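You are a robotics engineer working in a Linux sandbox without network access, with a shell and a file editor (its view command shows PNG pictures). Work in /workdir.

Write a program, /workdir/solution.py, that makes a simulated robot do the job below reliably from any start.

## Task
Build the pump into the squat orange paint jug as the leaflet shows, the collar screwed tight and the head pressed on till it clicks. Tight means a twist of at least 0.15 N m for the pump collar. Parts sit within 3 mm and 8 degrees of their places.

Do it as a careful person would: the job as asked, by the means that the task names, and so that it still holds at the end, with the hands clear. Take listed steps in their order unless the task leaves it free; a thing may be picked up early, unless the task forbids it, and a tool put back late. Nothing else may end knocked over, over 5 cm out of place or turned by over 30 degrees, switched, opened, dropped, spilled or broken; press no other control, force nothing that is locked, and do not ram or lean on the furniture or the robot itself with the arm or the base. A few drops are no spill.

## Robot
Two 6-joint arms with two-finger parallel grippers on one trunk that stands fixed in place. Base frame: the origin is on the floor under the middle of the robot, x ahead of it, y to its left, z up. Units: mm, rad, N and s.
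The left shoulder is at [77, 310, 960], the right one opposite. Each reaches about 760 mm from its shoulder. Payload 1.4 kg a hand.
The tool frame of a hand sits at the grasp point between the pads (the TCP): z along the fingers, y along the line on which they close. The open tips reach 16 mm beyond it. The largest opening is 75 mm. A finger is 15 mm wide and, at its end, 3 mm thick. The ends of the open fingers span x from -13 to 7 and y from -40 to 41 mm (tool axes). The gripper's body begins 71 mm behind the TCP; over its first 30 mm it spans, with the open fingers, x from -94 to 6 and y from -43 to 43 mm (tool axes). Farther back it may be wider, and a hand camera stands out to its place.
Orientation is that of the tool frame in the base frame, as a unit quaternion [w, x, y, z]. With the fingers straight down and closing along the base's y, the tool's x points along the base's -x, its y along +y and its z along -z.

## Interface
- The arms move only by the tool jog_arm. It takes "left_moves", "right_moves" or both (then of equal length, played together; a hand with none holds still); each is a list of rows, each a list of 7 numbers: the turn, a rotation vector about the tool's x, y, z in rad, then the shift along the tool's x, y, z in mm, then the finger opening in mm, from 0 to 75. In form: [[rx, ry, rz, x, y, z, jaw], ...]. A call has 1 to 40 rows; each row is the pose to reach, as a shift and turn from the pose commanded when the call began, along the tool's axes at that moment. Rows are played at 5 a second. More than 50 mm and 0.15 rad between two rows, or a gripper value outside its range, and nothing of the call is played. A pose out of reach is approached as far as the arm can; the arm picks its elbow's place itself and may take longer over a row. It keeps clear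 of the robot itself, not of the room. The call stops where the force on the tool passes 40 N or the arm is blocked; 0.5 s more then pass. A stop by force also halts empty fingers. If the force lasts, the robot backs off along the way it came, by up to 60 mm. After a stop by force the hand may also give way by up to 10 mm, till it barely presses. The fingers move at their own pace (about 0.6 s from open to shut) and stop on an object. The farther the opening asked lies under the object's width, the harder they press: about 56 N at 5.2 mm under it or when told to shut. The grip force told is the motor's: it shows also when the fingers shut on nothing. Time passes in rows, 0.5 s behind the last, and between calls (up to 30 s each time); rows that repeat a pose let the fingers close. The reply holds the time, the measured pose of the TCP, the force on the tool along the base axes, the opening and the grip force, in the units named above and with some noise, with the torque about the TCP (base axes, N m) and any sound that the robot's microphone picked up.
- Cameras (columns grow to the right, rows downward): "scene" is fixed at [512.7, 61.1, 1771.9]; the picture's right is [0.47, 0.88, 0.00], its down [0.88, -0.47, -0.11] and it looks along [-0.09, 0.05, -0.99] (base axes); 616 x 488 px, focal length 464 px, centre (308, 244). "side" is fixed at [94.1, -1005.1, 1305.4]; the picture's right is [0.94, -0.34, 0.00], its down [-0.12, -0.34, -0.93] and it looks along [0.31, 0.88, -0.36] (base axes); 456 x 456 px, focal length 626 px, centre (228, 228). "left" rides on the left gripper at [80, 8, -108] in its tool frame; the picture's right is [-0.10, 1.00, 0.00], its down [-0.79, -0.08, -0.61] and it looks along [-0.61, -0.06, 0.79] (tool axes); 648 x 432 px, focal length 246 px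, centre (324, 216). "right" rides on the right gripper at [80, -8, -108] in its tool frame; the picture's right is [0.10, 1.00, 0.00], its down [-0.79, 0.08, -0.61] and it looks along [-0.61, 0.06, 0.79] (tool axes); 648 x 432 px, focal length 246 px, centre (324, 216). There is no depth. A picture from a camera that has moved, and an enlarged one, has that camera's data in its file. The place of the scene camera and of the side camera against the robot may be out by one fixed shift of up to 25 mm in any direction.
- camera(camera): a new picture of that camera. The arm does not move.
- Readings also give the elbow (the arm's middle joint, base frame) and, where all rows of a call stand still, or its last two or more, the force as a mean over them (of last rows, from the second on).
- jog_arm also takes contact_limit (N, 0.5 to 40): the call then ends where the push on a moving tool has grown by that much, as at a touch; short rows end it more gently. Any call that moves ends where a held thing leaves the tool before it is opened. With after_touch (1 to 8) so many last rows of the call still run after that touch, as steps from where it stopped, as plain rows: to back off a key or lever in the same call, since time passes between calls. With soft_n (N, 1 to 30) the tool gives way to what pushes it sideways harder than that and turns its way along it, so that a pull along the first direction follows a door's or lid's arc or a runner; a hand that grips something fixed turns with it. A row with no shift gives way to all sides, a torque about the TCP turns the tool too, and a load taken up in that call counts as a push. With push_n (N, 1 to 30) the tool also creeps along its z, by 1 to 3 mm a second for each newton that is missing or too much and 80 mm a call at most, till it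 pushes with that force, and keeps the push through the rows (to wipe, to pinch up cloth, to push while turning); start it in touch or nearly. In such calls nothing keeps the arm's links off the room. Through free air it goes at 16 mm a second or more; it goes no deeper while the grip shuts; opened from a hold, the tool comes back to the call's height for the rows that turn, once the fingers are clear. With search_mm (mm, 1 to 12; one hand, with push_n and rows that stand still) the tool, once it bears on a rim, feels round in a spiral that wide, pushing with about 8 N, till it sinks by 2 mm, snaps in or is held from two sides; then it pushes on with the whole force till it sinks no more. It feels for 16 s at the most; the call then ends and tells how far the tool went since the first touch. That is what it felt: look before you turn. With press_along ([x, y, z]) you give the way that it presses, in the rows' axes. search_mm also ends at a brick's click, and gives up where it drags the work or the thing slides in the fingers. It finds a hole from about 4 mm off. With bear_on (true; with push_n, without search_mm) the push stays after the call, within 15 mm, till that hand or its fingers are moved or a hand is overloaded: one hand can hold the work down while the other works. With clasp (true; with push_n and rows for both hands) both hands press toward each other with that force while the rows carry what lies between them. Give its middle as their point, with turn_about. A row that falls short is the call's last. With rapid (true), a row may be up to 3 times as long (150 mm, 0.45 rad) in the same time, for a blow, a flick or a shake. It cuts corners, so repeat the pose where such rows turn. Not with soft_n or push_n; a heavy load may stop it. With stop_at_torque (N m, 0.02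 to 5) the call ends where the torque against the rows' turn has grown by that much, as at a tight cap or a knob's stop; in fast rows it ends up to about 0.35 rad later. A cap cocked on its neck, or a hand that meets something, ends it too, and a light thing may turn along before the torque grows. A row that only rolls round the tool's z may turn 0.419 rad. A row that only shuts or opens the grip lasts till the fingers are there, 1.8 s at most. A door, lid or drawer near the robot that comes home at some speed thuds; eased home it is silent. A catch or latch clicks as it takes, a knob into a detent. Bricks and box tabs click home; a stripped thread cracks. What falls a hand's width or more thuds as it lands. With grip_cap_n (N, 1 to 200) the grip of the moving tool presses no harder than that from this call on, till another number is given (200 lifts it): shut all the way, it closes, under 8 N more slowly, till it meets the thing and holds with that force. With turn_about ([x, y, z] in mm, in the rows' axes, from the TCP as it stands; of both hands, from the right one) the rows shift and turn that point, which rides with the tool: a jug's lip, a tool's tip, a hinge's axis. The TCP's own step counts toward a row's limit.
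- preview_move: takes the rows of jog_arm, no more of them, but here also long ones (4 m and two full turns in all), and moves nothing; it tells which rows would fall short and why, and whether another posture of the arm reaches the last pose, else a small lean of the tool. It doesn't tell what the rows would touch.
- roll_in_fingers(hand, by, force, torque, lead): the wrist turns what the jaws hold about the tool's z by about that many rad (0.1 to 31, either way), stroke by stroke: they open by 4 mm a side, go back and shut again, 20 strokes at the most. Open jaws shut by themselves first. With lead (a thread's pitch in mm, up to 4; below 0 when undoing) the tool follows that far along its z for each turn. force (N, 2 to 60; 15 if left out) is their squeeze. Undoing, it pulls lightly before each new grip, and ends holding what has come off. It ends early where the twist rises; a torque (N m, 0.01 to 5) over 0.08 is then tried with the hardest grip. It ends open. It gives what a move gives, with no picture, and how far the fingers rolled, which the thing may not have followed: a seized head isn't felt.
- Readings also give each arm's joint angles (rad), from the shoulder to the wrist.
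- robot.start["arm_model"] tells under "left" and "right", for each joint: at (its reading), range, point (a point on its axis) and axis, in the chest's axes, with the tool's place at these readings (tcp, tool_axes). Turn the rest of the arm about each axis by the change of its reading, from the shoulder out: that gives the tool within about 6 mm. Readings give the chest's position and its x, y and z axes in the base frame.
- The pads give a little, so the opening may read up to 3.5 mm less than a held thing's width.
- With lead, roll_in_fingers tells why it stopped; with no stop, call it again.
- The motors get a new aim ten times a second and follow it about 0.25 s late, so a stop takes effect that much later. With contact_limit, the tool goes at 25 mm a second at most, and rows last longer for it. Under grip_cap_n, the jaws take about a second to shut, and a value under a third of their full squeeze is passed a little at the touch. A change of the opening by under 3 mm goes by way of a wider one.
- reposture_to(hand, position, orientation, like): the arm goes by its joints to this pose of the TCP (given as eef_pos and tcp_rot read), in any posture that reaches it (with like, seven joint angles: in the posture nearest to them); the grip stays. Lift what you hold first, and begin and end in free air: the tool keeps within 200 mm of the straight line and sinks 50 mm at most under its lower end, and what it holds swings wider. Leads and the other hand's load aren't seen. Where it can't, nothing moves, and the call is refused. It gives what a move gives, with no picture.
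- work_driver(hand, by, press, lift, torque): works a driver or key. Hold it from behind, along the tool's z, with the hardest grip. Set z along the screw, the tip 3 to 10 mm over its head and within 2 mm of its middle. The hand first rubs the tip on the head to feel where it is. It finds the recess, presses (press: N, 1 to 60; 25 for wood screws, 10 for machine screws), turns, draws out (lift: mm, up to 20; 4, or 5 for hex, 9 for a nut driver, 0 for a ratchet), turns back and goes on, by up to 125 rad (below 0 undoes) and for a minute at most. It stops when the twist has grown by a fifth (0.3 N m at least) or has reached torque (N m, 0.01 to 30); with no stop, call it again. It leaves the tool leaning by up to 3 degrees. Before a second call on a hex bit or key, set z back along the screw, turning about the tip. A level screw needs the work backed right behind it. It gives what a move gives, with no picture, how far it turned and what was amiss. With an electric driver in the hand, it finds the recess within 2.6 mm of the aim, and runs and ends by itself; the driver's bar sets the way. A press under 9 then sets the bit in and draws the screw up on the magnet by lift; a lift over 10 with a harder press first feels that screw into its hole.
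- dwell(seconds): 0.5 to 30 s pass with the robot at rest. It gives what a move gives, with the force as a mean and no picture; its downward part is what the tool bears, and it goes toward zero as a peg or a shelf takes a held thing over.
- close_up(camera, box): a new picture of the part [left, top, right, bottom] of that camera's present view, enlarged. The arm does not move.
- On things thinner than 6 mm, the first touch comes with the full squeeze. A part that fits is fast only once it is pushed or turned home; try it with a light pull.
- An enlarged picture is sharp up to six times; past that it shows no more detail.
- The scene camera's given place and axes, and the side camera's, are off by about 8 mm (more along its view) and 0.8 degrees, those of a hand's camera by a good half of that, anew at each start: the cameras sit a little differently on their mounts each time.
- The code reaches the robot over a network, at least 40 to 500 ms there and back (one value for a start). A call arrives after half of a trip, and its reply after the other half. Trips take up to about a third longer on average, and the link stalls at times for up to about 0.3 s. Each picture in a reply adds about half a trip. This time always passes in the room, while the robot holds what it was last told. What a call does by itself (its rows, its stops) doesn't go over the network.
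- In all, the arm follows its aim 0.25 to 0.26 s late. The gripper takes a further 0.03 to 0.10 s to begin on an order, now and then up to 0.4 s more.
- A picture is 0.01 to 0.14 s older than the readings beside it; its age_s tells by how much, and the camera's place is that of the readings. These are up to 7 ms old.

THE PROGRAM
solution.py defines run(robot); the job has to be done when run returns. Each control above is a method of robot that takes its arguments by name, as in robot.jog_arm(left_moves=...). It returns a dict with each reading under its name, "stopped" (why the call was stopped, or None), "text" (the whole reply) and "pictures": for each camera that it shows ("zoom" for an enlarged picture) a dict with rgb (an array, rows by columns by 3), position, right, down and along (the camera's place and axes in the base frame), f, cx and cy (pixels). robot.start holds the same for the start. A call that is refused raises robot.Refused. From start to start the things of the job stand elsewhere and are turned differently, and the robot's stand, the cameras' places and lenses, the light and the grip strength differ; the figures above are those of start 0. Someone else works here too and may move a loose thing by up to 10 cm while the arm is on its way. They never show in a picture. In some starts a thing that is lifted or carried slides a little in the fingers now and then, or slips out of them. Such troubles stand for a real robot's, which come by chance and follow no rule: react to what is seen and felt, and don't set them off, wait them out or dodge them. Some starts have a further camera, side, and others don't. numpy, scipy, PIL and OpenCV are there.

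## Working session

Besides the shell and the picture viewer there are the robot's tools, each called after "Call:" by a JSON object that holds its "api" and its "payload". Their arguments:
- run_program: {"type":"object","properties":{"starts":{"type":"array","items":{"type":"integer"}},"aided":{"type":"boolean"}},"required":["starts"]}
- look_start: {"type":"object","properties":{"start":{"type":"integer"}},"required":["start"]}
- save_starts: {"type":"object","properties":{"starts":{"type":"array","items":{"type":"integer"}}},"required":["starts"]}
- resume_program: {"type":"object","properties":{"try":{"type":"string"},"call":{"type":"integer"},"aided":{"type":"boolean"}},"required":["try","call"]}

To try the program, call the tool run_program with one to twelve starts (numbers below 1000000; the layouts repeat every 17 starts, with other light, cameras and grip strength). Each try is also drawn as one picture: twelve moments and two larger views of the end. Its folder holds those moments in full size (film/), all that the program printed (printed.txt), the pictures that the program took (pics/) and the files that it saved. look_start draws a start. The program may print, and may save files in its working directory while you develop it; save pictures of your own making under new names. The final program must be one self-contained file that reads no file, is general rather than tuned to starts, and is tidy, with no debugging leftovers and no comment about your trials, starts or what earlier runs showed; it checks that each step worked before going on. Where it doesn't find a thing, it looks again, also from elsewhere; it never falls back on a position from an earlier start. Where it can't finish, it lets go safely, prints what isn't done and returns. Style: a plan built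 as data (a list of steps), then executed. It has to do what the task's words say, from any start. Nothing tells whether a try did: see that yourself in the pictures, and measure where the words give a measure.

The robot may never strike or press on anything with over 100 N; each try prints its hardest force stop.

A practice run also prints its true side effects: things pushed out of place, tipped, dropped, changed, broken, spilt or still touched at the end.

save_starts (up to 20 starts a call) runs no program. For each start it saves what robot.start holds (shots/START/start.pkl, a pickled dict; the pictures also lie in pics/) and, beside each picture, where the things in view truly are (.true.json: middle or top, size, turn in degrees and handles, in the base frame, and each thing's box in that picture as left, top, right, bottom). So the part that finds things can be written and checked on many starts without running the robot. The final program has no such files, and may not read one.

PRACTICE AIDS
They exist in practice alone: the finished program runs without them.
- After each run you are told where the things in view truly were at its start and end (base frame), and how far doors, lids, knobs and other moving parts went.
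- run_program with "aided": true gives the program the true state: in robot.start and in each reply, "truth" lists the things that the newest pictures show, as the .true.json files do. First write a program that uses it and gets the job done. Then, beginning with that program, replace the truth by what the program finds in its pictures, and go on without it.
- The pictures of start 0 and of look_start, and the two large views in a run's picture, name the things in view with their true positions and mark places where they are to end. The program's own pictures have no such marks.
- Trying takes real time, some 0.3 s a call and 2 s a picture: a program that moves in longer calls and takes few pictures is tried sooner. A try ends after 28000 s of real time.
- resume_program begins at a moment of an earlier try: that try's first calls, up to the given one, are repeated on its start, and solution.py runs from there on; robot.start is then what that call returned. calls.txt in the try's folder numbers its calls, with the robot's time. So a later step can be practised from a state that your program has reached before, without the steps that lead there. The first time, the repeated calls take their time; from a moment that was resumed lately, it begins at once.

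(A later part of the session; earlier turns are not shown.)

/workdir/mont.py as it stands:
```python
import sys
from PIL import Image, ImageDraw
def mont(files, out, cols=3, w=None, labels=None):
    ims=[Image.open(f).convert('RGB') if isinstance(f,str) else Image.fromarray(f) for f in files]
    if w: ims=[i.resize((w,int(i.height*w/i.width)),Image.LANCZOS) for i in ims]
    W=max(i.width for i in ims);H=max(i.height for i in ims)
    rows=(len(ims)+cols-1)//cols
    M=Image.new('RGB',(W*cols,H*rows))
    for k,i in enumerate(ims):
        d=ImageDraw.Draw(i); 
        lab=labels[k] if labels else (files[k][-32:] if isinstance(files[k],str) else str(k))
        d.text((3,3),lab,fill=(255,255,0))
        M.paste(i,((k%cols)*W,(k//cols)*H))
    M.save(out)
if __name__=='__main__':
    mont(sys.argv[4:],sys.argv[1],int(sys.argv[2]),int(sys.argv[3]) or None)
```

```bash
cd /workdir; cmp solution.py pump.py && echo same; wc solution.py; ls src; ls runs/063_start914213; cat runs/063_start914213/printed.txt; ls runs/063_start914213/pics | head -200
```

```text
same
  2156  12649 106168 solution.py
a_geom.py
b_parts.py
c_sight.py
d_arm.py
e_shop.py
f_find.py
g_job.py
calls.txt
film
film.png
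pics
printed.txt
solution.py
Stopped because it has lost the spring. Not done: put the spring on the ball; put the piston on the spring; set the collar on the jug's neck; screw the collar down; tighten the collar; put the dose ring on the stem; press the head on till it clicks; turn the spout over the label; take the hands clear.
000_left.json
000_left.png
000_right.json
000_right.png
000_scene.json
000_scene.png
000_side.json
000_side.png
004_scene.json
004_scene.png
005_zoom.json
005_zoom.png
006_zoom.json
006_zoom.png
007_zoom.json
007_zoom.png
008_zoom.json
008_zoom.png
009_zoom.json
009_zoom.png
010_zoom.json
010_zoom.png
011_zoom.json
011_zoom.png
014_left.json
014_left.png
016_zoom.json
016_zoom.png
018_zoom.json
018_zoom.png
026_zoom.json
026_zoom.png
029_left.json
029_left.png
032_right.json
032_right.png
033_zoom.json
033_zoom.png
035_zoom.json
035_zoom.png
036_zoom.json
036_zoom.png
040_zoom.json
040_zoom.png
041_zoom.json
041_zoom.png
046_zoom.json
046_zoom.png
047_zoom.json
047_zoom.png
058_zoom.json
058_zoom.png
059_zoom.json
059_zoom.png
064_right.json
064_right.png
066_zoom.json
066_zoom.png
069_zoom.json
069_zoom.png
074_zoom.json
074_zoom.png
077_right.json
077_right.png
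080_left.json
080_left.png
081_zoom.json
081_zoom.png
084_zoom.json
084_zoom.png
085_zoom.json
085_zoom.png
090_zoom.json
090_zoom.png
091_zoom.json
091_zoom.png
095_right.json
095_right.png
098_zoom.json
098_zoom.png
100_zoom.json
100_zoom.png
105_zoom.json
105_zoom.png
108_right.json
108_right.png
110_left.json
110_left.png
111_zoom.json
111_zoom.png
122_zoom.json
122_zoom.png
123_zoom.json
123_zoom.png
133_zoom.json
133_zoom.png
134_zoom.json
134_zoom.png
144_zoom.json
144_zoom.png
145_zoom.json
145_zoom.png
155_zoom.json
155_zoom.png
156_zoom.json
156_zoom.png
166_zoom.json
166_zoom.png
167_zoom.json
167_zoom.png
177_zoom.json
177_zoom.png
178_zoom.json
178_zoom.png
188_zoom.json
188_zoom.png
189_zoom.json
189_zoom.png
199_zoom.json
199_zoom.png
200_zoom.json
200_zoom.png
203_right.json
203_right.png
205_left.json
205_left.png
206_zoom.json
206_zoom.png
213_zoom.json
213_zoom.png
214_zoom.json
214_zoom.png
218_zoom.json
218_zoom.png
219_zoom.json
219_zoom.png
220_scene.json
220_scene.png
221_left.json
221_left.png
222_right.json
222_right.png
223_scene.json
223_scene.png
224_left.json
224_left.png
225_right.json
225_right.png
228_scene.json
228_scene.png
229_left.json
229_left.png
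230_right.json
230_right.png
233_scene.json
233_scene.png
234_left.json
234_left.png
235_right.json
235_right.png
236_zoom.json
236_zoom.png
237_zoom.json
237_zoom.png
240_zoom.json
240_zoom.png
241_zoom.json
241_zoom.png
242_scene.json
242_scene.png
243_left.json
243_left.png
244_right.json
244_right.png
245_scene.json
245_scene.png
246_left.json
246_left.png
247_right.json
247_right.png
250_scene.json
250_scene.png
251_left.json
251_left.png
252_right.json
252_right.png
255_scene.json
255_scene.png
256_left.json
256_left.png
257_right.json
257_right.png
258_zoom.json
258_zoom.png
259_zoom.json
259_zoom.png
262_zoom.json
262_zoom.png
263_zoom.json
263_zoom.png
```

```bash
cd /workdir; cat runs/063_start914213/calls.txt | cut -c1-200 | tail -70
```

```text
179 275.1 s jog_arm
180 276.3 s jog_arm
181 276.4 s close_up
182 276.7 s close_up
183 282.8 s jog_arm
184 289.2 s jog_arm
185 289.3 s close_up
186 289.6 s close_up
187 290.0 s camera
188 290.2 s camera
189 290.5 s camera
190 290.8 s camera
191 291.0 s camera
192 291.2 s camera
193 296.2 s jog_arm
194 301.0 s jog_arm
195 301.1 s camera
196 301.3 s camera
197 301.6 s camera
198 307.5 s jog_arm
199 313.1 s jog_arm
200 313.2 s camera
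201 313.4 s camera
202 313.7 s camera
203 314.1 s close_up
204 314.4 s close_up
205 317.6 s jog_arm
206 320.7 s jog_arm
207 320.7 s close_up
208 321.1 s close_up
209 321.4 s camera
210 321.6 s camera
211 321.9 s camera
212 322.2 s camera
213 322.4 s camera
214 322.7 s camera
215 327.8 s jog_arm
216 332.7 s jog_arm
217 332.8 s camera
218 333.0 s camera
219 333.3 s camera
220 339.1 s jog_arm
221 344.8 s jog_arm
222 344.9 s camera
223 345.1 s camera
224 345.4 s camera
225 345.7 s close_up
226 346.1 s close_up
227 349.6 s jog_arm
228 352.6 s jog_arm
229 352.6 s close_up
230 353.0 s close_up
231 353.3 s camera
232 353.5 s camera
233 353.8 s camera
234 354.1 s camera
235 354.3 s camera
236 354.6 s camera
237 359.7 s jog_arm
238 364.8 s jog_arm
239 364.8 s camera
240 365.0 s camera
241 365.4 s camera
242 371.2 s jog_arm
243 376.9 s jog_arm
244 377.0 s camera
245 377.2 s camera
246 377.5 s camera
247 381.0 s jog_arm
248 384.2 s jog_arm
```

```bash
cd /workdir; cat src/g_job.py
```

```text
# ---------------------------------------------------------------- the job

@dataclass
class Gate:
    """A narrow place on a part's way in (mm)."""

    name: str           # the thing that the part meets,
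    mouth: float        # at this height of that thing
    own: float          # and this height of its own
    within: float       # how well it has to be centred,
    hover: float = 4.0  # and how far over the mouth that is done


@dataclass
class Part:
    """How a part is handled (mm, N). Heights are those above its own foot, or of its foot in the jug."""

    name: str
    width: float        # across the grip
    height: float
    grip: float         # height of the pads
    squeeze: float
    gates: tuple
    release: float      # height in the jug at which it is let go
    seat: float         # height at which it rests,
    slack: float        # give or take; None where it is out of sight


BARREL = Part("barrel", 26.4, 137.2, 136, 30,
              (Gate("jug", NECK_TOP, 0, 3), Gate("jug", NECK_TOP, 52, 4), Gate("jug", NECK_TOP, 63, 1)), 14, 12.1, 1.5)
BALL = Part("ball", 14, 14, 12.5, 15, (Gate("barrel", 137.2, 0, 1.5),), 150.5, 74, None)
SPRING = Part("spring", 18.6, 33.2, 32, 15, (Gate("barrel", 137.2, 0, 1),), 130.5, 91, None)
PISTON = Part("piston", 11.8, 70.2, 62, 25, (Gate("barrel", 137.2, 0, 0.9),), 126.5, 125.2, 2.5)
COLLAR = Part("collar", 48.2, 32.1, 12.5, 40,
              (Gate("piston", 70.2, 0, 3), Gate("piston", 70.2, 27, 1), Gate("jug", NECK_TOP, 0, 0.8)), 126.5, 128, 7)
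RING = Part("ring", 22.7, 13, 10.5, 20, (Gate("piston", 70.2, 0, 0.9),), 156, 153.6, 2)
HEAD = Part("head", 32.6, 27.9, 23, 200, (Gate("piston", 70.2, 0, 0.8, 8),), 183.3, 183.8, 2.5)
PARTS = {part.name: part for part in (BARREL, BALL, SPRING, PISTON, COLLAR, RING, HEAD)}

COLLAR_HOME = 121.9
COLLAR_LEAD = 4.0 / (2 * np.pi)     # mm for each rad
TIGHT = 0.15                        # N m
TRIES = 6
SPINS = np.radians(np.arange(0, 360, 10))
LEANS = np.radians(np.arange(20, 86, 5))


def grip_pose(part, spin, lean):
    """The tool's pose in the part's frame."""
    return pose(UP * part.grip, leaning(spin, lean)) @ pose(-PAD)


def spout_in_the_way(part, spins):
    return (np.abs(wrap(spins - np.pi / 2)) > np.radians(46)) & (part is HEAD)


def turned(T, centre, angle):
    """A pose turned about the upright through a point."""
    return upright(*centre, angle) @ pose(-centre) @ T


class Handler(Finder):
    """Taking parts up, carrying them to the jug and turning them there."""

    # ------------------------------------------------------------ choosing

    def rate(self, arm, tool_sets, opening, ignore):
        """A cost for each set of poses that the tool has to take: low for easy reach and much room."""
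        tool_sets = np.asarray(tool_sets)
        postures, margins = arm.solve(tool_sets)
        postures, margins = postures.reshape(len(tool_sets), -1, 6), margins.reshape(len(tool_sets), -1).min(1)
        bend = np.abs(postures[..., 4] - np.pi / 2).max(1)
        stretch = np.maximum(1.1 - postures[..., 2].min(1), 0)
        cost = np.where(margins > 0.07, 15 * np.maximum(0.2 - margins, 0) + 0.5 * bend + 12 * stretch ** 2, np.inf)
        fine = np.isfinite(cost)
        if fine.any():
            gaps = self.room(arm, postures[fine], opening, ignore).reshape(fine.sum(), -1).min(1)
            cost[fine] += np.where(gaps > 0.5, 2 * np.maximum(1 - gaps / 12, 0), np.inf)
        return cost

    def column(self, part, grip):
        """The tool's highest and lowest pose over the jug."""
        top = self.level(part.gates[0]) + 22
        return [pose(self.jug.point(z)) @ grip for z in (top, part.release)]

    def rate_putting(self, part, arm, grips):
        return self.rate(arm, [self.column(part, grip) for grip in grips], part.width + 8,
                         [self.things[part.name]] + self.family(self.jug))

    def lift_of(self, part):
        """How far a part has to rise to be clear of what it stands in."""
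        thing = self.things[part.name]
        if self.jug in thing.chain():
            return self.column(part, np.eye(4))[0][2, 3] - thing.point()[2]
        return 100.0 if part is BARREL else 40.0

    def choose_grip(self, part):
        """The arm and its grip on the part that suit both ends of the move, even if the part tips in the fingers."""
        thing, lift = self.things[part.name], self.lift_of(part)
        best = (np.inf,)
        for arm in self.arms:
            grip_sets = [np.array([grip_pose(part, spin, lean) for spin in SPINS]) for lean in LEANS]
            putting = np.array([self.rate_putting(part, arm, grips).min() for grips in grip_sets])
            for k in np.flatnonzero(np.isfinite(putting)):
                taking = self.rate(arm, [[raised(thing.world() @ grip, z) for z in (0, lift)] for grip in grip_sets[k]],
                                   part.width + 14, self.family(self.jug if self.jug in thing.chain() else thing))
                taking[spout_in_the_way(part, SPINS)] = np.inf
                tipped = np.pad(putting, 3, constant_values=np.inf)[k:k + 7].clip(0, 7).mean()
                across = max(-arm.sign * thing.point()[1], 0)
                cost = taking.min() + (putting[k] + tipped) / 2 + 2 * abs(LEANS[k] - 0.75) + across / 200
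                if cost < best[0]:
                    best = (cost, arm, grip_sets[k][taking.argmin()])
        if not np.isfinite(best[0]):
            raise Trouble("no hand can take the %s to the jug" % part.name)
        return best[1:]

    def choose_spin(self, part, arm):
        """The turn with which the held part is best put in, or None if it cannot be held upright over the jug."""
        spins = SPINS + yaw_of(self.label.world()) * (part is HEAD)
        costs = self.rate_putting(part, arm, [upright(0, 0, 0, spin) @ inv(arm.held.T) for spin in spins])
        costs += 0.7 * np.abs(wrap(SPINS)) * (part is HEAD)
        return spins[costs.argmin()] if np.isfinite(costs.min()) else None

    def choose_stroke(self, part, angle):
        """The arm and grip that can turn a part on the jug by the most of an angle, and how far that is."""
        thing, step = self.things[part.name], np.radians(5)
        spins = np.arange(72) * step * np.sign(angle)
        steps = min(int(abs(angle) / step) + 1, 36)
        best = (np.inf,)
        for arm in self.arms:
            for lean in np.radians(np.arange(35, 70, 5)):
                grips = np.array([grip_pose(part, spin, lean) for spin in spins])
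                costs = self.rate(arm, [[thing.world() @ grip] for grip in grips], 75, self.family(self.jug))
                worst = np.maximum.accumulate([np.roll(costs, -k) for k in range(steps + 1)])
                worst[worst > 1.7] = np.inf
                worst[:, spout_in_the_way(part, spins)] = np.inf
                worst += 3 * step * (steps - np.arange(steps + 1))[:, None] + abs(lean - 0.8)
                length, first = np.unravel_index(worst.argmin(), worst.shape)
                if length and worst[length, first] < best[0]:
                    best = (worst[length, first], arm, grips[first], np.clip(angle, -length * step, length * step))
        if not np.isfinite(best[0]):
            raise Trouble("no hand can turn the %s" % part.name)
        return best[1:]

    # ------------------------------------------------------------ the idle hand

    def watch(self, arm, focus, keep_off):
        """Puts the idle hand's camera where it sees the focus from across the working hand's line of sight."""
        sight = focus - (keep_off[0] @ self.other(arm).camera.T)[:3, 3]
        options = []
        for bearing in arm.bearing(focus) + np.radians(np.arange(-70, 71, 10)):
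            for distance in (220, 260, 300, 350):
                for lean in np.radians((35, 45)):
                    axes = leaning(bearing, lean)
                    eye = focus - distance * rot(UP * bearing) @ [np.cos(0.35), 0, -np.sin(0.35)]
                    across = abs(np.sin(bearing - np.arctan2(sight[1], sight[0])))
                    options.append((pose(eye - axes @ arm.camera.T[:3, 3], axes), distance / 150 - 4 * across))
        tools = np.array([T for T, _ in options])
        costs = self.rate(arm, tools[:, None], 75, ()) + [cost for _, cost in options]
        arm.jaw, fine = 75.0, np.flatnonzero(np.isfinite(costs))
        if len(fine):
            gaps = self.apart(arm, arm.solve(tools[fine])[0], self.other(arm).solve(keep_off)[0])
            costs[fine[gaps < 10]] = np.inf
        if np.isfinite(costs.min()):
            self.travel(arm, tools[costs.argmin()])
        else:
            self.park(arm)

    def make_way(self, arm, keep_off):
        """Parks the idle hand if it is near the poses that the working hand is to take."""
        postures = arm.solve(keep_off)[0]
        if self.apart(arm, np.r_[postures, np.linspace(arm.posture(), postures[0], 6)]).min() < 20:
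            self.park(self.other(arm))

    # ------------------------------------------------------------ taking hold

    def reach_for(self, part, arm, grip):
        """Brings the open fingers round a part, looking at it on the way down."""
        thing = self.things[part.name]
        clear = part.height - part.grip + 14.5
        arm.jaw = min(75.0, part.width + 30)
        self.make_way(arm, [raised(thing.world() @ grip, z) for z in (50, 0, self.lift_of(part))])
        before = thing.point()
        self.travel(arm, raised(thing.world() @ grip, clear + 30))
        self.look_round(arm, thing)
        if np.linalg.norm(thing.point() - before) > 15:
            raise Trouble("the %s has been moved" % part.name)
        arm.jaw = min(75.0, part.width + 14)
        for height, within, radius in ((clear, 2, 45), (5, 1.5, 35)):
            self.settle(arm, raised(thing.world() @ grip, height), within, 2.5)
            self.look(arm, thing.point(part.grip), max(radius, part.width), thing)
        self.settle(arm, thing.world() @ grip, 1.0, 1.0)

    def grasp(self, part, arm):
        self.jaws(arm, 0, grip_cap_n=part.squeeze)
        if abs(arm.width - part.width + 1) > 3:
            raise Trouble("the fingers closed to %.1f mm on the %s" % (arm.width, part.name))

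    def pinched(self, part, arm):
        """A part's pose in the hand whose fingers have just shut and centred it between them."""
        seen = inv(arm.tool.world()) @ self.things[part.name].world()
        axes = swing(seen[:3, 2], unit(seen[:3, 2] * [1, 0, 1])) @ seen[:3, :3]
        return pose(apply(seen, UP * part.grip) * [1, 0, 1], axes) @ pose(-UP * part.grip)

    def take_hold(self, part, arm, grip):
        """Grips a part, and grips anew if the hand has risen or sunk while the fingers shut."""
        thing = self.things[part.name]
        self.reach_for(part, arm, grip)
        self.grasp(part, arm)
        for _ in range(2):
            if abs(apply(arm.tool.world(), PAD)[2] - thing.point(part.grip)[2]) < max(part.height / 10, 1.5):
                break
            self.open_fingers(part, arm)
            self.unsettle(thing, 1)
            self.look(arm, thing.point(part.grip), max(35, part.width), thing)
            self.settle(arm, thing.world() @ grip, 1.0, 1.0)
            self.grasp(part, arm)
        self.homes.setdefault(thing, (thing.parent, thing.T))
        self.belief.place(thing, arm.tool, self.pinched(part, arm), [0] * 6)
        self.loosen_hold(thing, [1.2, 0.3, 1.2, 0.5, 1.5, 0.5])
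        arm.held, arm.hold_width = thing, arm.width

    def pick(self, part):
        """Returns the arm that holds the part. If its holder comes along, both are set down again."""
        thing = self.things[part.name]
        for arm in self.arms:
            if arm.held is thing:
                return arm
        arm, grip = self.choose_grip(part)
        holder, place, lift = thing.parent, thing.T, self.lift_of(part)
        self.take_hold(part, arm, grip)
        hold = arm.tool.world()
        stop = self.bear(arm, between(hold, raised(hold, lift), 6), 0)
        risen, before = arm.tool.point()[2] - hold[2, 3], self.belief.copy()
        report = self.look(arm, thing.point(part.grip - min(part.height / 3, 20)), 40, thing)
        if stop or risen < lift - 15 or misfits(report, [holder], samples=150):
            self.belief.restore(before)
            self.set_down(part, arm, raised(arm.tool.world(), -risen), holder, place)
            self.missing = self.standing()
            raise Trouble("the %s does not come free" % part.name)
        return arm

    # ------------------------------------------------------------ putting in

    def height_in_jug(self, thing):
        return thing.point()[2] - self.jug.point()[2]

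    def mouth(self, gate):
        return self.things[gate.name].point(gate.mouth)

    def level(self, gate):
        """The height in the jug at which a part meets a gate."""
        return (self.mouth(gate) - self.jug.point())[2] - gate.own

    def over(self, arm, gate, height, spin):
        """The tool's pose that holds its part upright over a gate, with its foot at a height in the jug."""
        return upright(*self.mouth(gate)[:2], self.jug.point(height)[2], spin) @ inv(arm.held.T)

    def line_up(self, part, arm, gate, spin):
        """Puts the held part where a dip takes it into a gate's middle, looking from two sides after each move."""
        met, held = self.things[gate.name], arm.held
        for _ in range(8):
            tip = apply(held.T, UP * gate.own)
            way = arm.point_rates(arm.q, tip)[:3, 1]
            slant = way / way[2] - UP
            goal = pose(slant * (gate.hover + 1)) @ self.over(arm, gate, self.level(gate) + gate.hover, spin)
            self.settle(arm, goal, 0.7 * gate.within, 2.0, tip)
            for viewer in (self.other(arm), arm):
                focus = self.mouth(gate) + UP * (gate.hover - 1 - gate.own / 3 * (part is COLLAR))
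                self.look(viewer, focus, 32, held, met)
            off = held.point(gate.own) - self.mouth(gate)
            if np.linalg.norm((off - slant * (off[2] + 1))[:2]) < gate.within:
                return
        raise Trouble("the %s could not be centred" % part.name)

    def offer(self, part):
        """Takes a part to the jug, with the other hand watching. Returns the arm and the part's turn."""
        arm = self.pick(part)
        watcher, spin = self.other(arm), self.choose_spin(part, arm)
        if spin is None:
            self.put_back(arm)
            raise Trouble("the %s has tipped in the fingers" % part.name)
        column = self.column(part, upright(0, 0, 0, spin) @ inv(arm.held.T))
        met, mouth = self.things[part.gates[0].name], self.mouth(part.gates[0])
        self.make_way(arm, column)
        self.travel(arm, column[0])
        if misfits(self.look(arm, None, None, arm.held, self.jug), self.family(self.jug)):
            raise Lost([self.jug])
        self.watch(watcher, mouth, column)
        self.look_round(watcher, self.jug)
        if np.linalg.norm(self.mouth(part.gates[0]) - mouth) > 15:
< truncated lines 292-364 >
... spot in spots]
        costs = self.rate(arm, [[raised(T, 180)] for T in tools], 75, ()) - cdist(spots, taken).min(1) / 10
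        low = tools[costs.argmin()]
        self.make_way(arm, [raised(low, 180), low])
        self.travel(arm, raised(low, 180))
        for height in range(170, 10, -10):
            self.bear(arm, between(arm.tool.world(), raised(low, height), 5), 0)
            if arm.tool.point()[2] > low[2, 3] + height + 9:
                break
        self.set_down(PARTS[thing.name], arm, arm.tool.world(), self.table, inv(self.table.world()) @ thing.world())

    def set_down(self, part, arm, tool, holder, place):
        """Lowers a part into its place on a holder, and takes the strain off the hand before letting go."""
        self.bear(arm, between(arm.tool.world(), tool, 5), 0)
        self.bear(arm, [arm.tool.world()] * 2, 0)
        self.let_go(part, arm, holder)
        self.belief.place(self.things[part.name], holder, place, [1.5, 1.5, 1, 1, 1, 3 * (part is HEAD)])

    def open_fingers(self, part, arm):
        """Opens the fingers round a part. Where a rim hems their tips in, they are eased and raised out of it."""
        for _ in range(3):
            self.jaws(arm, part.width + 14)
            if arm.width > arm.jaw - 4:
                return
            self.jaws(arm, part.width - 1)
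            self.dip(arm, -6)
        raise Trouble("the fingers cannot open round the %s" % part.name)

    def let_go(self, part, arm, parent):
        """Opens the fingers, takes the hand up and away, and allows for what the touch has shifted."""
        thing = self.things[part.name]
        arm.held = None
        self.belief.place(thing, parent, inv(parent.world()) @ thing.world(), [1, 1, 2, 1, 1, 3 * (part is HEAD)])
        self.open_fingers(part, arm)
        self.slide(arm, raised(arm.tool.world(), part.height - part.grip + 30))
        for member in self.family(self.base_of(thing)):
            self.unsettle(member, 0.5 if member.parent is self.table else 1.5)

    def suppose(self, part, height, doubt):
        """Takes a part to be in the jug at a height, give or take a doubt in mm."""
        thing, neck = self.things[part.name], pose(UP * (NECK_TOP - height))
        T = upright(0, 0, height, yaw_of(inv(self.jug.world()) @ thing.world()))
        self.belief.place(thing, self.jug, T, [0.6, 0.6, 0.2, 0.5, 0.5, 3 * (part is HEAD)], neck)
        self.belief.loosen(thing, doubt * np.array([0, 0, 1, 0.4, 0.4, 0]), neck)

    def seat(self, part):
        """Checks that a part which was let go has come to rest in its place."""
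        thing = self.things[part.name]
        focus = thing.point(part.grip)
        viewers = sorted(self.arms, key=lambda arm: -np.linalg.norm(arm.tool.point() - focus))
        if part.slack is None:
            before = self.belief.copy()
            seen = thing.shown and self.confirm(thing, viewers[0].camera, focus, 40)
            if seen and self.height_in_jug(thing) > part.release - 6:
                raise Trouble("the %s is stuck in the barrel's mouth" % part.name)
            self.belief.restore(before)
            self.suppose(part, part.seat, 0)
            thing.shown = False
            self.look(viewers[0], self.jug.point(NECK_TOP), 40, self.things["barrel"])
            return
        self.suppose(part, part.seat, 1 + part.slack / 2)
        counts = []
        for camera in self.viewpoints([arm.camera for arm in viewers]):
            counts.append(self.fit(self.picture(camera, thing.point(part.height - 15), 48), [thing])[thing][0])
            if len(counts) > 1 and sum(counts) > 100:
                break
        else:
            raise Lost([thing])
        if abs(self.height_in_jug(thing) - part.seat) > part.slack:
            raise Trouble("the %s rests %.1f mm off its seat" % (part.name, self.height_in_jug(thing) - part.seat))

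    def turn(self, arm, thing, angle, push):
        """Turns the gripped thing about its upright while pushing it down."""
        hold = arm.tool.world()
        angles = np.r_[0, 0, angle * eased(abs(angle) / 0.06)]
        pushes = np.minimum(np.arange(1, len(angles) + 1) / 2, 1) * push
        stop = self.bear(arm, [turned(hold, thing.point(), a) for a in angles], pushes)
        if stop:
            raise Trouble("the hand was stopped while turning the %s: %s" % (thing.name, stop))

    def ease(self, arm, opening):
        """Takes the push off a hand and opens it."""
        self.bear(arm, [arm.tool.world()] * 3, [3, 1.5, 0])
        self.jaws(arm, opening)

    def back_off(self, arm):
        """Takes a hand, with what it holds, straight up out of the work."""
        if not arm.held and arm.jaw == 0:
            self.jaws(arm, arm.width + 14)
        tools = [raised(arm.tool.world(), z) for z in range(0, 170, 10)]
        postures, margins = arm.solve(tools, arm.q)
        free = (self.room(arm, postures) > 15) | (np.roll(margins, -1) < 0) | (np.arange(len(tools)) == len(tools) - 1)
        if free.argmax():
            self.bear(arm, between(tools[0], tools[free.argmax()], 6), 0)


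class Job(Handler):
    """The steps of the plan. Each may be begun again after trouble."""

    def survey(self):
        for arm in self.arms:
            self.park(arm)
        names = ("jug", "board", "collar", "ring", "block")
        self.find([self.things[name] for name in names])
        for arm in self.arms:
            self.look(arm, np.mean([self.things[name].point(40) for name in names], 0), 200, self.jug)

    def insert(self, part):
        if self.things[part.name].parent is self.jug:
            with suppress(Trouble):
                return self.seat(part)
        arm, spin = self.offer(part)
        for gate in part.gates:
            self.enter(part, arm, gate, spin)
        self.lower(part, arm, spin)
        self.let_go(part, arm, self.jug)
        self.seat(part)

    def thread_left(self, expected):
        """How far the collar has yet to sink. Glare on the jug's shoulder can make that look a little more."""
        seen = self.height_in_jug(self.things["collar"]) - COLLAR_HOME
        return np.clip(expected, seen - 0.8, seen)

    def screw(self, part):
        """Turns the collar stroke by stroke till it is all but home."""
        collar, expected = self.things[part.name], np.inf
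        arm, grip, sweep = self.choose_stroke(part, -2.0)
        self.park(self.other(arm))
        self.reach_for(part, arm, grip)
        for _ in range(16):
            left = self.thread_left(expected)
            angle = np.clip(0.3 - left / COLLAR_LEAD, sweep, -0.2)
            self.grasp(part, arm)
            self.turn(arm, collar, angle, 6)
            self.ease(arm, 75)
            expected = left + 0.85 * angle * COLLAR_LEAD
            self.suppose(part, COLLAR_HOME + left, 1.5 + 2 * (left > 6))
            self.unsettle(self.jug, 1)
            self.look(arm, collar.point(15), 45, collar)
            if self.thread_left(expected) < 0.5:
                return self.slide(arm, raised(arm.tool.world(), 45))
            way_back = angle * (1 - eased(-angle / 0.08))
            self.drive(arm, self.postures(arm, [turned(collar.world() @ grip, collar.point(), a) for a in way_back]))
            self.look(arm, collar.point(15), 45, collar)
            self.settle(arm, collar.world() @ grip, 1.2, 2)
        raise Trouble("the collar does not run home")

    def tighten(self, part):
        """Twists the collar in short pulls while pressing the jug on the table, till the jug has to turn with it.

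        A bare jug gives way at about 0.1 N m; each newton of push adds 0.014 N m to that.
        """
        collar = self.things[part.name]
        arm, grip, sweep = self.choose_stroke(part, -1.0)
        watcher = self.other(arm)
        self.park(watcher)
        yaw = self.find_label(watcher)
        self.reach_for(part, arm, grip)
        self.grasp(part, arm)
        hold, dragged = arm.tool.world(), 0.0
        shares = np.r_[np.zeros(5), np.linspace(0, 1, 8), np.ones(6)]
        pushes = np.r_[np.linspace(6, 18, 5), np.full(10, 18), np.linspace(15, 7, 4)]
        for pull in range(max(round(-sweep / 0.2), 2)):
            self.bear(arm, [turned(hold, collar.point(), -0.2 * (pull + share)) for share in shares], pushes)
            twist, before, yaw = arm.torque[2], yaw, self.find_label(watcher)
            slip = np.degrees(wrap(before - yaw))
            dragged += slip * (slip > 5)
            if dragged and (twist > TIGHT or dragged > 14):
                break
        self.ease(arm, 75)
        self.suppose(part, COLLAR_HOME, 1)
        self.unsettle(self.jug, 1.5)
        self.look(arm, collar.point(15), 45, collar)
        self.slide(arm, raised(arm.tool.world(), 45))
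        if not dragged or self.height_in_jug(collar) > COLLAR_HOME + 1:
            raise Trouble("the collar is not tight")

    def press(self, part):
        """Pushes the head on with a little more force each time till it clicks. The push eases within the same call."""
        head = self.things[part.name]
        if not self.clicked:
            arm, spin = self.offer(part)
            self.line_up(part, arm, part.gates[0], spin)
            self.dip(arm, self.height_in_jug(head) - self.level(part.gates[0]) + 4)
            self.heard = ""
            for push in (9, 14, 19, 24):
                start, depth = arm.tool.world(), self.height_in_jug(head) - part.release
                tools = [raised(start, -depth * share) for share in np.linspace(0, 2, 21).clip(0, 1)]
                self.bear(arm, tools, push * (1 - np.abs(np.linspace(-1, 1, 21))))
                self.clicked = "snap" in self.heard or "click" in self.heard
                if self.clicked:
                    break
                self.unsettle(head, 1)
                self.unsettle(self.things["piston"], 1.5)
                self.look(self.other(arm), head.point(5), 45, head)
                if self.height_in_jug(head) > part.release + 9:
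                    raise Trouble("the head has not found the stem")
            else:
                raise Trouble("the head has not clicked")
            self.let_go(part, arm, self.jug)
        self.seat(part)

    def aim(self, part):
        """Turns the head till its spout is over the middle of the label, and rights it if it leans in its play."""
        head = self.things[part.name]
        for degrees, offset in ((2, 1.5), (2, 1.5), (2.5, 2), (3, 2.5), (3.5, np.inf), (4, np.inf)):
            self.withdraw()
            angle = wrap(self.find_label(self.arms[0]) - self.find_spout())
            leans = np.hypot(*(head.point(part.height / 2) - self.jug.point())[:2]) > offset
            if abs(angle) < np.radians(degrees) and not leans:
                return
            arm, grip, angle = self.choose_stroke(part, angle + np.clip(angle, -0.025, 0.025))
            self.make_way(arm, [turned(head.world() @ grip, head.point(), a) for a in (0, angle)])
            self.reach_for(part, arm, grip)
            self.grasp(part, arm)
            hold = self.pinched(part, arm)
            self.turn(arm, head, angle, 1)
            if leans:
                righted = upright(*self.jug.point(self.height_in_jug(head)), yaw_of(arm.tool.world() @ hold))
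                self.settle(arm, righted @ inv(hold), 0.7, 2.0, tries=5)
            head.T = inv(head.parent.world()) @ arm.tool.world() @ hold
            self.let_go(part, arm, self.jug)
            self.seat(part)
        raise Trouble("the spout does not stay over the label")

    def withdraw(self):
        for arm in self.arms:
            self.back_off(arm)
            self.park(arm)

    def retrieve(self, part):
        """Looks for a part in the jug or on its holder, and then all over the table."""
        thing = self.things[part.name]
        over_jug = np.hypot(*(thing.point() - self.jug.point())[:2]) < 8
        if over_jug and part.slack is None:
            return self.suppose(part, part.seat, 0)
        if over_jug or part.name in HOLDERS:
            for camera in self.viewpoints([arm.camera for arm in self.arms], 1):
                before = self.belief.copy()
                if over_jug:
                    self.suppose(part, part.seat + 6 * (part is HEAD), 5)
                else:
                    self.shelve(part.name)
                    self.unsettle(thing, 4)
                if self.confirm(thing, camera, thing.point(part.grip - 10), 50):
                    return
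                self.belief.restore(before)
        self.find([thing])

    def recover(self, trouble):
        """Frees the hands and finds what has gone astray."""
        self.missing += [thing for thing in getattr(trouble, "things", ()) if thing not in self.missing]
        for arm in self.arms:
            self.back_off(arm)
        for thing in list(self.missing):
            base = self.base_of(thing)
            if not thing.shown and thing.name in PARTS:
                self.retrieve(PARTS[thing.name])
            elif base.parent is self.table:
                self.find([base])
            self.missing.remove(thing)

    def attempt(self, step, *arguments):
        """Carries out a step, beginning it anew after trouble. Returns the last trouble if it cannot be done."""
        trouble = None
        for _ in range(TRIES):
            try:
                if trouble:
                    self.recover(trouble)
                step(self, *arguments)
                return None
            except (Trouble, self.robot.Refused, np.linalg.LinAlgError) as error:
                trouble = error
        return trouble

    def give_up(self):
        """Lets go of what the hands hold, in its own place if that can be done, and takes them clear."""
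        for step in (Job.put_back, Job.lay_down):
            for arm in self.arms:
                self.missing.clear()
                self.attempt(step, arm)
        self.missing.clear()
        self.attempt(Job.withdraw)


PLAN = [
    ("find the things", Job.survey),
    ("put the barrel into the jug", Job.insert, BARREL),
    ("put the ball into the barrel", Job.insert, BALL),
    ("put the spring on the ball", Job.insert, SPRING),
    ("put the piston on the spring", Job.insert, PISTON),
    ("set the collar on the jug's neck", Job.insert, COLLAR),
    ("screw the collar down", Job.screw, COLLAR),
    ("tighten the collar", Job.tighten, COLLAR),
    ("put the dose ring on the stem", Job.insert, RING),
    ("press the head on till it clicks", Job.press, HEAD),
    ("turn the spout over the label", Job.aim, HEAD),
    ("take the hands clear", Job.withdraw),
]


def run(robot):
    job = Job(robot)
    for index, (_, step, *arguments) in enumerate(PLAN):
        trouble = job.attempt(step, *arguments)
        if trouble:
            job.give_up()
            print("Stopped because %s. Not done: %s." % (trouble, "; ".join(title for title, *_ in PLAN[index:])))
            return
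    print("The pump is built into the jug.")
```

View /workdir/runs/063_start914213/film.png

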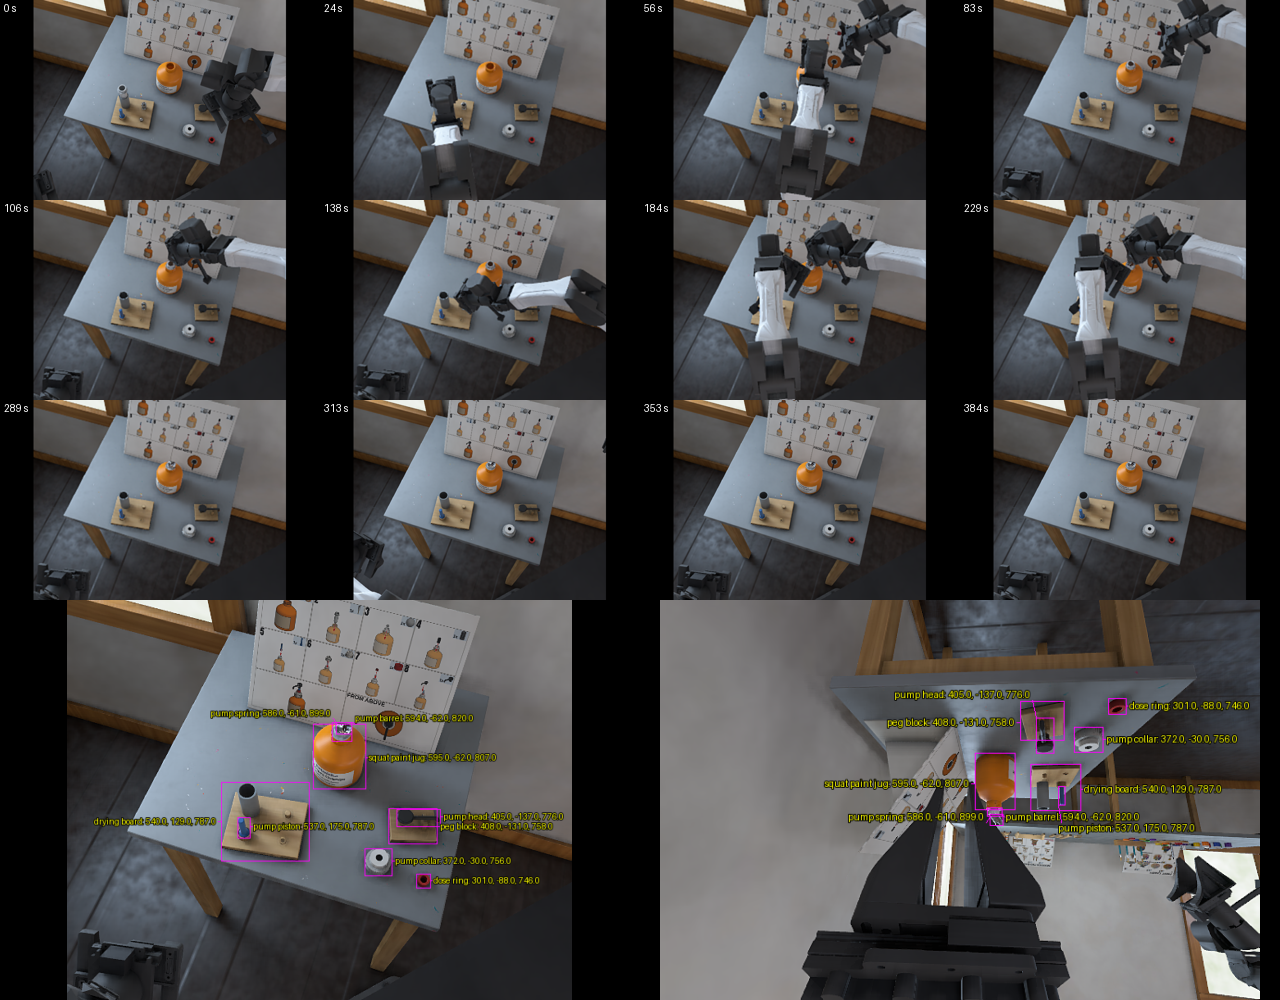

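```bash
cd /workdir; sed -n 288,366p src/g_job.py; cd runs/063_start914213/pics; python3 /workdir/mont.py /workdir/v/a.png 6 260 098_zoom.png 100_zoom.png 105_zoom.png 111_zoom.png 122_zoom.png 123_zoom.png 133_zoom.png 134_zoom.png 144_zoom.png 145_zoom.png 155_zoom.png 156_zoom.png 166_zoom.png 167_zoom.png 177_zoom.png 178_zoom.png 188_zoom.png 189_zoom.png 199_zoom.png 200_zoom.png 206_zoom.png 213_zoom.png 214_zoom.png 218_zoom.png 219_zoom.png 236_zoom.png 237_zoom.png 240_zoom.png
```

```text
            raise Lost([self.jug])
        self.watch(watcher, mouth, column)
        self.look_round(watcher, self.jug)
        if np.linalg.norm(self.mouth(part.gates[0]) - mouth) > 15:
            raise Trouble("the jug has been moved")
        self.look(watcher, mouth + UP * min(part.height / 2 + 10, 55), max(part.height / 2 + 10, 50), arm.held, met)
        return arm, spin

    def lift_off(self, arm, gate):
        """Takes a part off an edge on which it has caught, and allows for what the touch has shifted."""
        self.dip(arm, -gate.hover - 3)
        self.unsettle(arm.held, 1.2)
        self.unsettle(self.things[gate.name], 1.5)

    def enter(self, part, arm, gate, spin):
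        """Dips the held part into a gate with no push. Where it catches, it is lifted and centred anew."""
        for catches in range(5):
            self.line_up(part, arm, gate, spin)
            level = self.level(gate)
            for _ in range(2):
                self.dip(arm, self.height_in_jug(arm.held) - max(level - 7, part.release))
                if self.height_in_jug(arm.held) < max(level - 2.5, part.release + 3.5):
                    return
            if catches and self.height_in_jug(arm.held) < part.seat + (part.slack or 0):
                return
            self.lift_off(arm, gate)
        raise Trouble("the %s keeps catching on the %s" % (part.name, gate.name))

    def lower(self, part, arm, spin):
        """Lowers the held part to where it is let go, with no push. A place where it catches is one more gate."""
        gate, held = part.gates[-1], arm.held
        for _ in range(10):
            height = self.height_in_jug(held)
            depth = min(height - part.release, 14)
            if depth < 3.5:
                return
            self.bear(arm, between(arm.tool.world(), self.over(arm, gate, height - depth, spin), 5), 0)
            if self.height_in_jug(held) > height - 0.45 * depth:
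                if depth < 9:
                    return
                snag = replace(gate, own=self.mouth(gate)[2] - held.point()[2])
                self.lift_off(arm, snag)
                self.enter(part, arm, snag, spin)
        raise Trouble("the %s sticks on its way down" % part.name)

    def put_back(self, arm):
        """Sets what a hand holds down where it was taken from."""
        thing, watcher = arm.held, self.other(arm)
        if thing is None:
            return
        part, (parent, T) = PARTS[thing.name], self.homes[thing]
        lift = self.lift_of(part)

        def over_home(height):
            return raised(parent.world() @ T @ inv(thing.T), height)

        column = [over_home(lift), over_home(0)]
        self.make_way(arm, column)
        self.travel(arm, column[0])
        self.look(arm, None, None, thing)
        self.watch(watcher, thing.point(), column)
        self.look(watcher, None, None, thing)
        for _ in range(3):
            for viewer in (watcher, arm):
                self.look(viewer, thing.point(), 50, thing)
            self.settle(arm, over_home(lift - 22), 0.7, 2.0, thing.T[:3, 3])
        self.dip(arm, 12)
        self.set_down(part, arm, over_home(0), parent, T)

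    def lay_down(self, arm):
        """Lowers what a hand holds onto a free place between the things till it touches, and lets go."""
        thing = arm.held
        if thing is None:
            return
        taken = np.array([other.point() for other in self.standing()])
        spots = np.array([a + (b - a) * share for a in taken for b in taken for share in (0.3, 0.5)])
        tools = [pose(spot, leaning(arm.bearing(spot), 0.6)) for spot in spots]
        costs = self.rate(arm, [[raised(T, 180)] for T in tools], 75, ()) - cdist(spots, taken).min(1) / 10
        low = tools[costs.argmin()]
```

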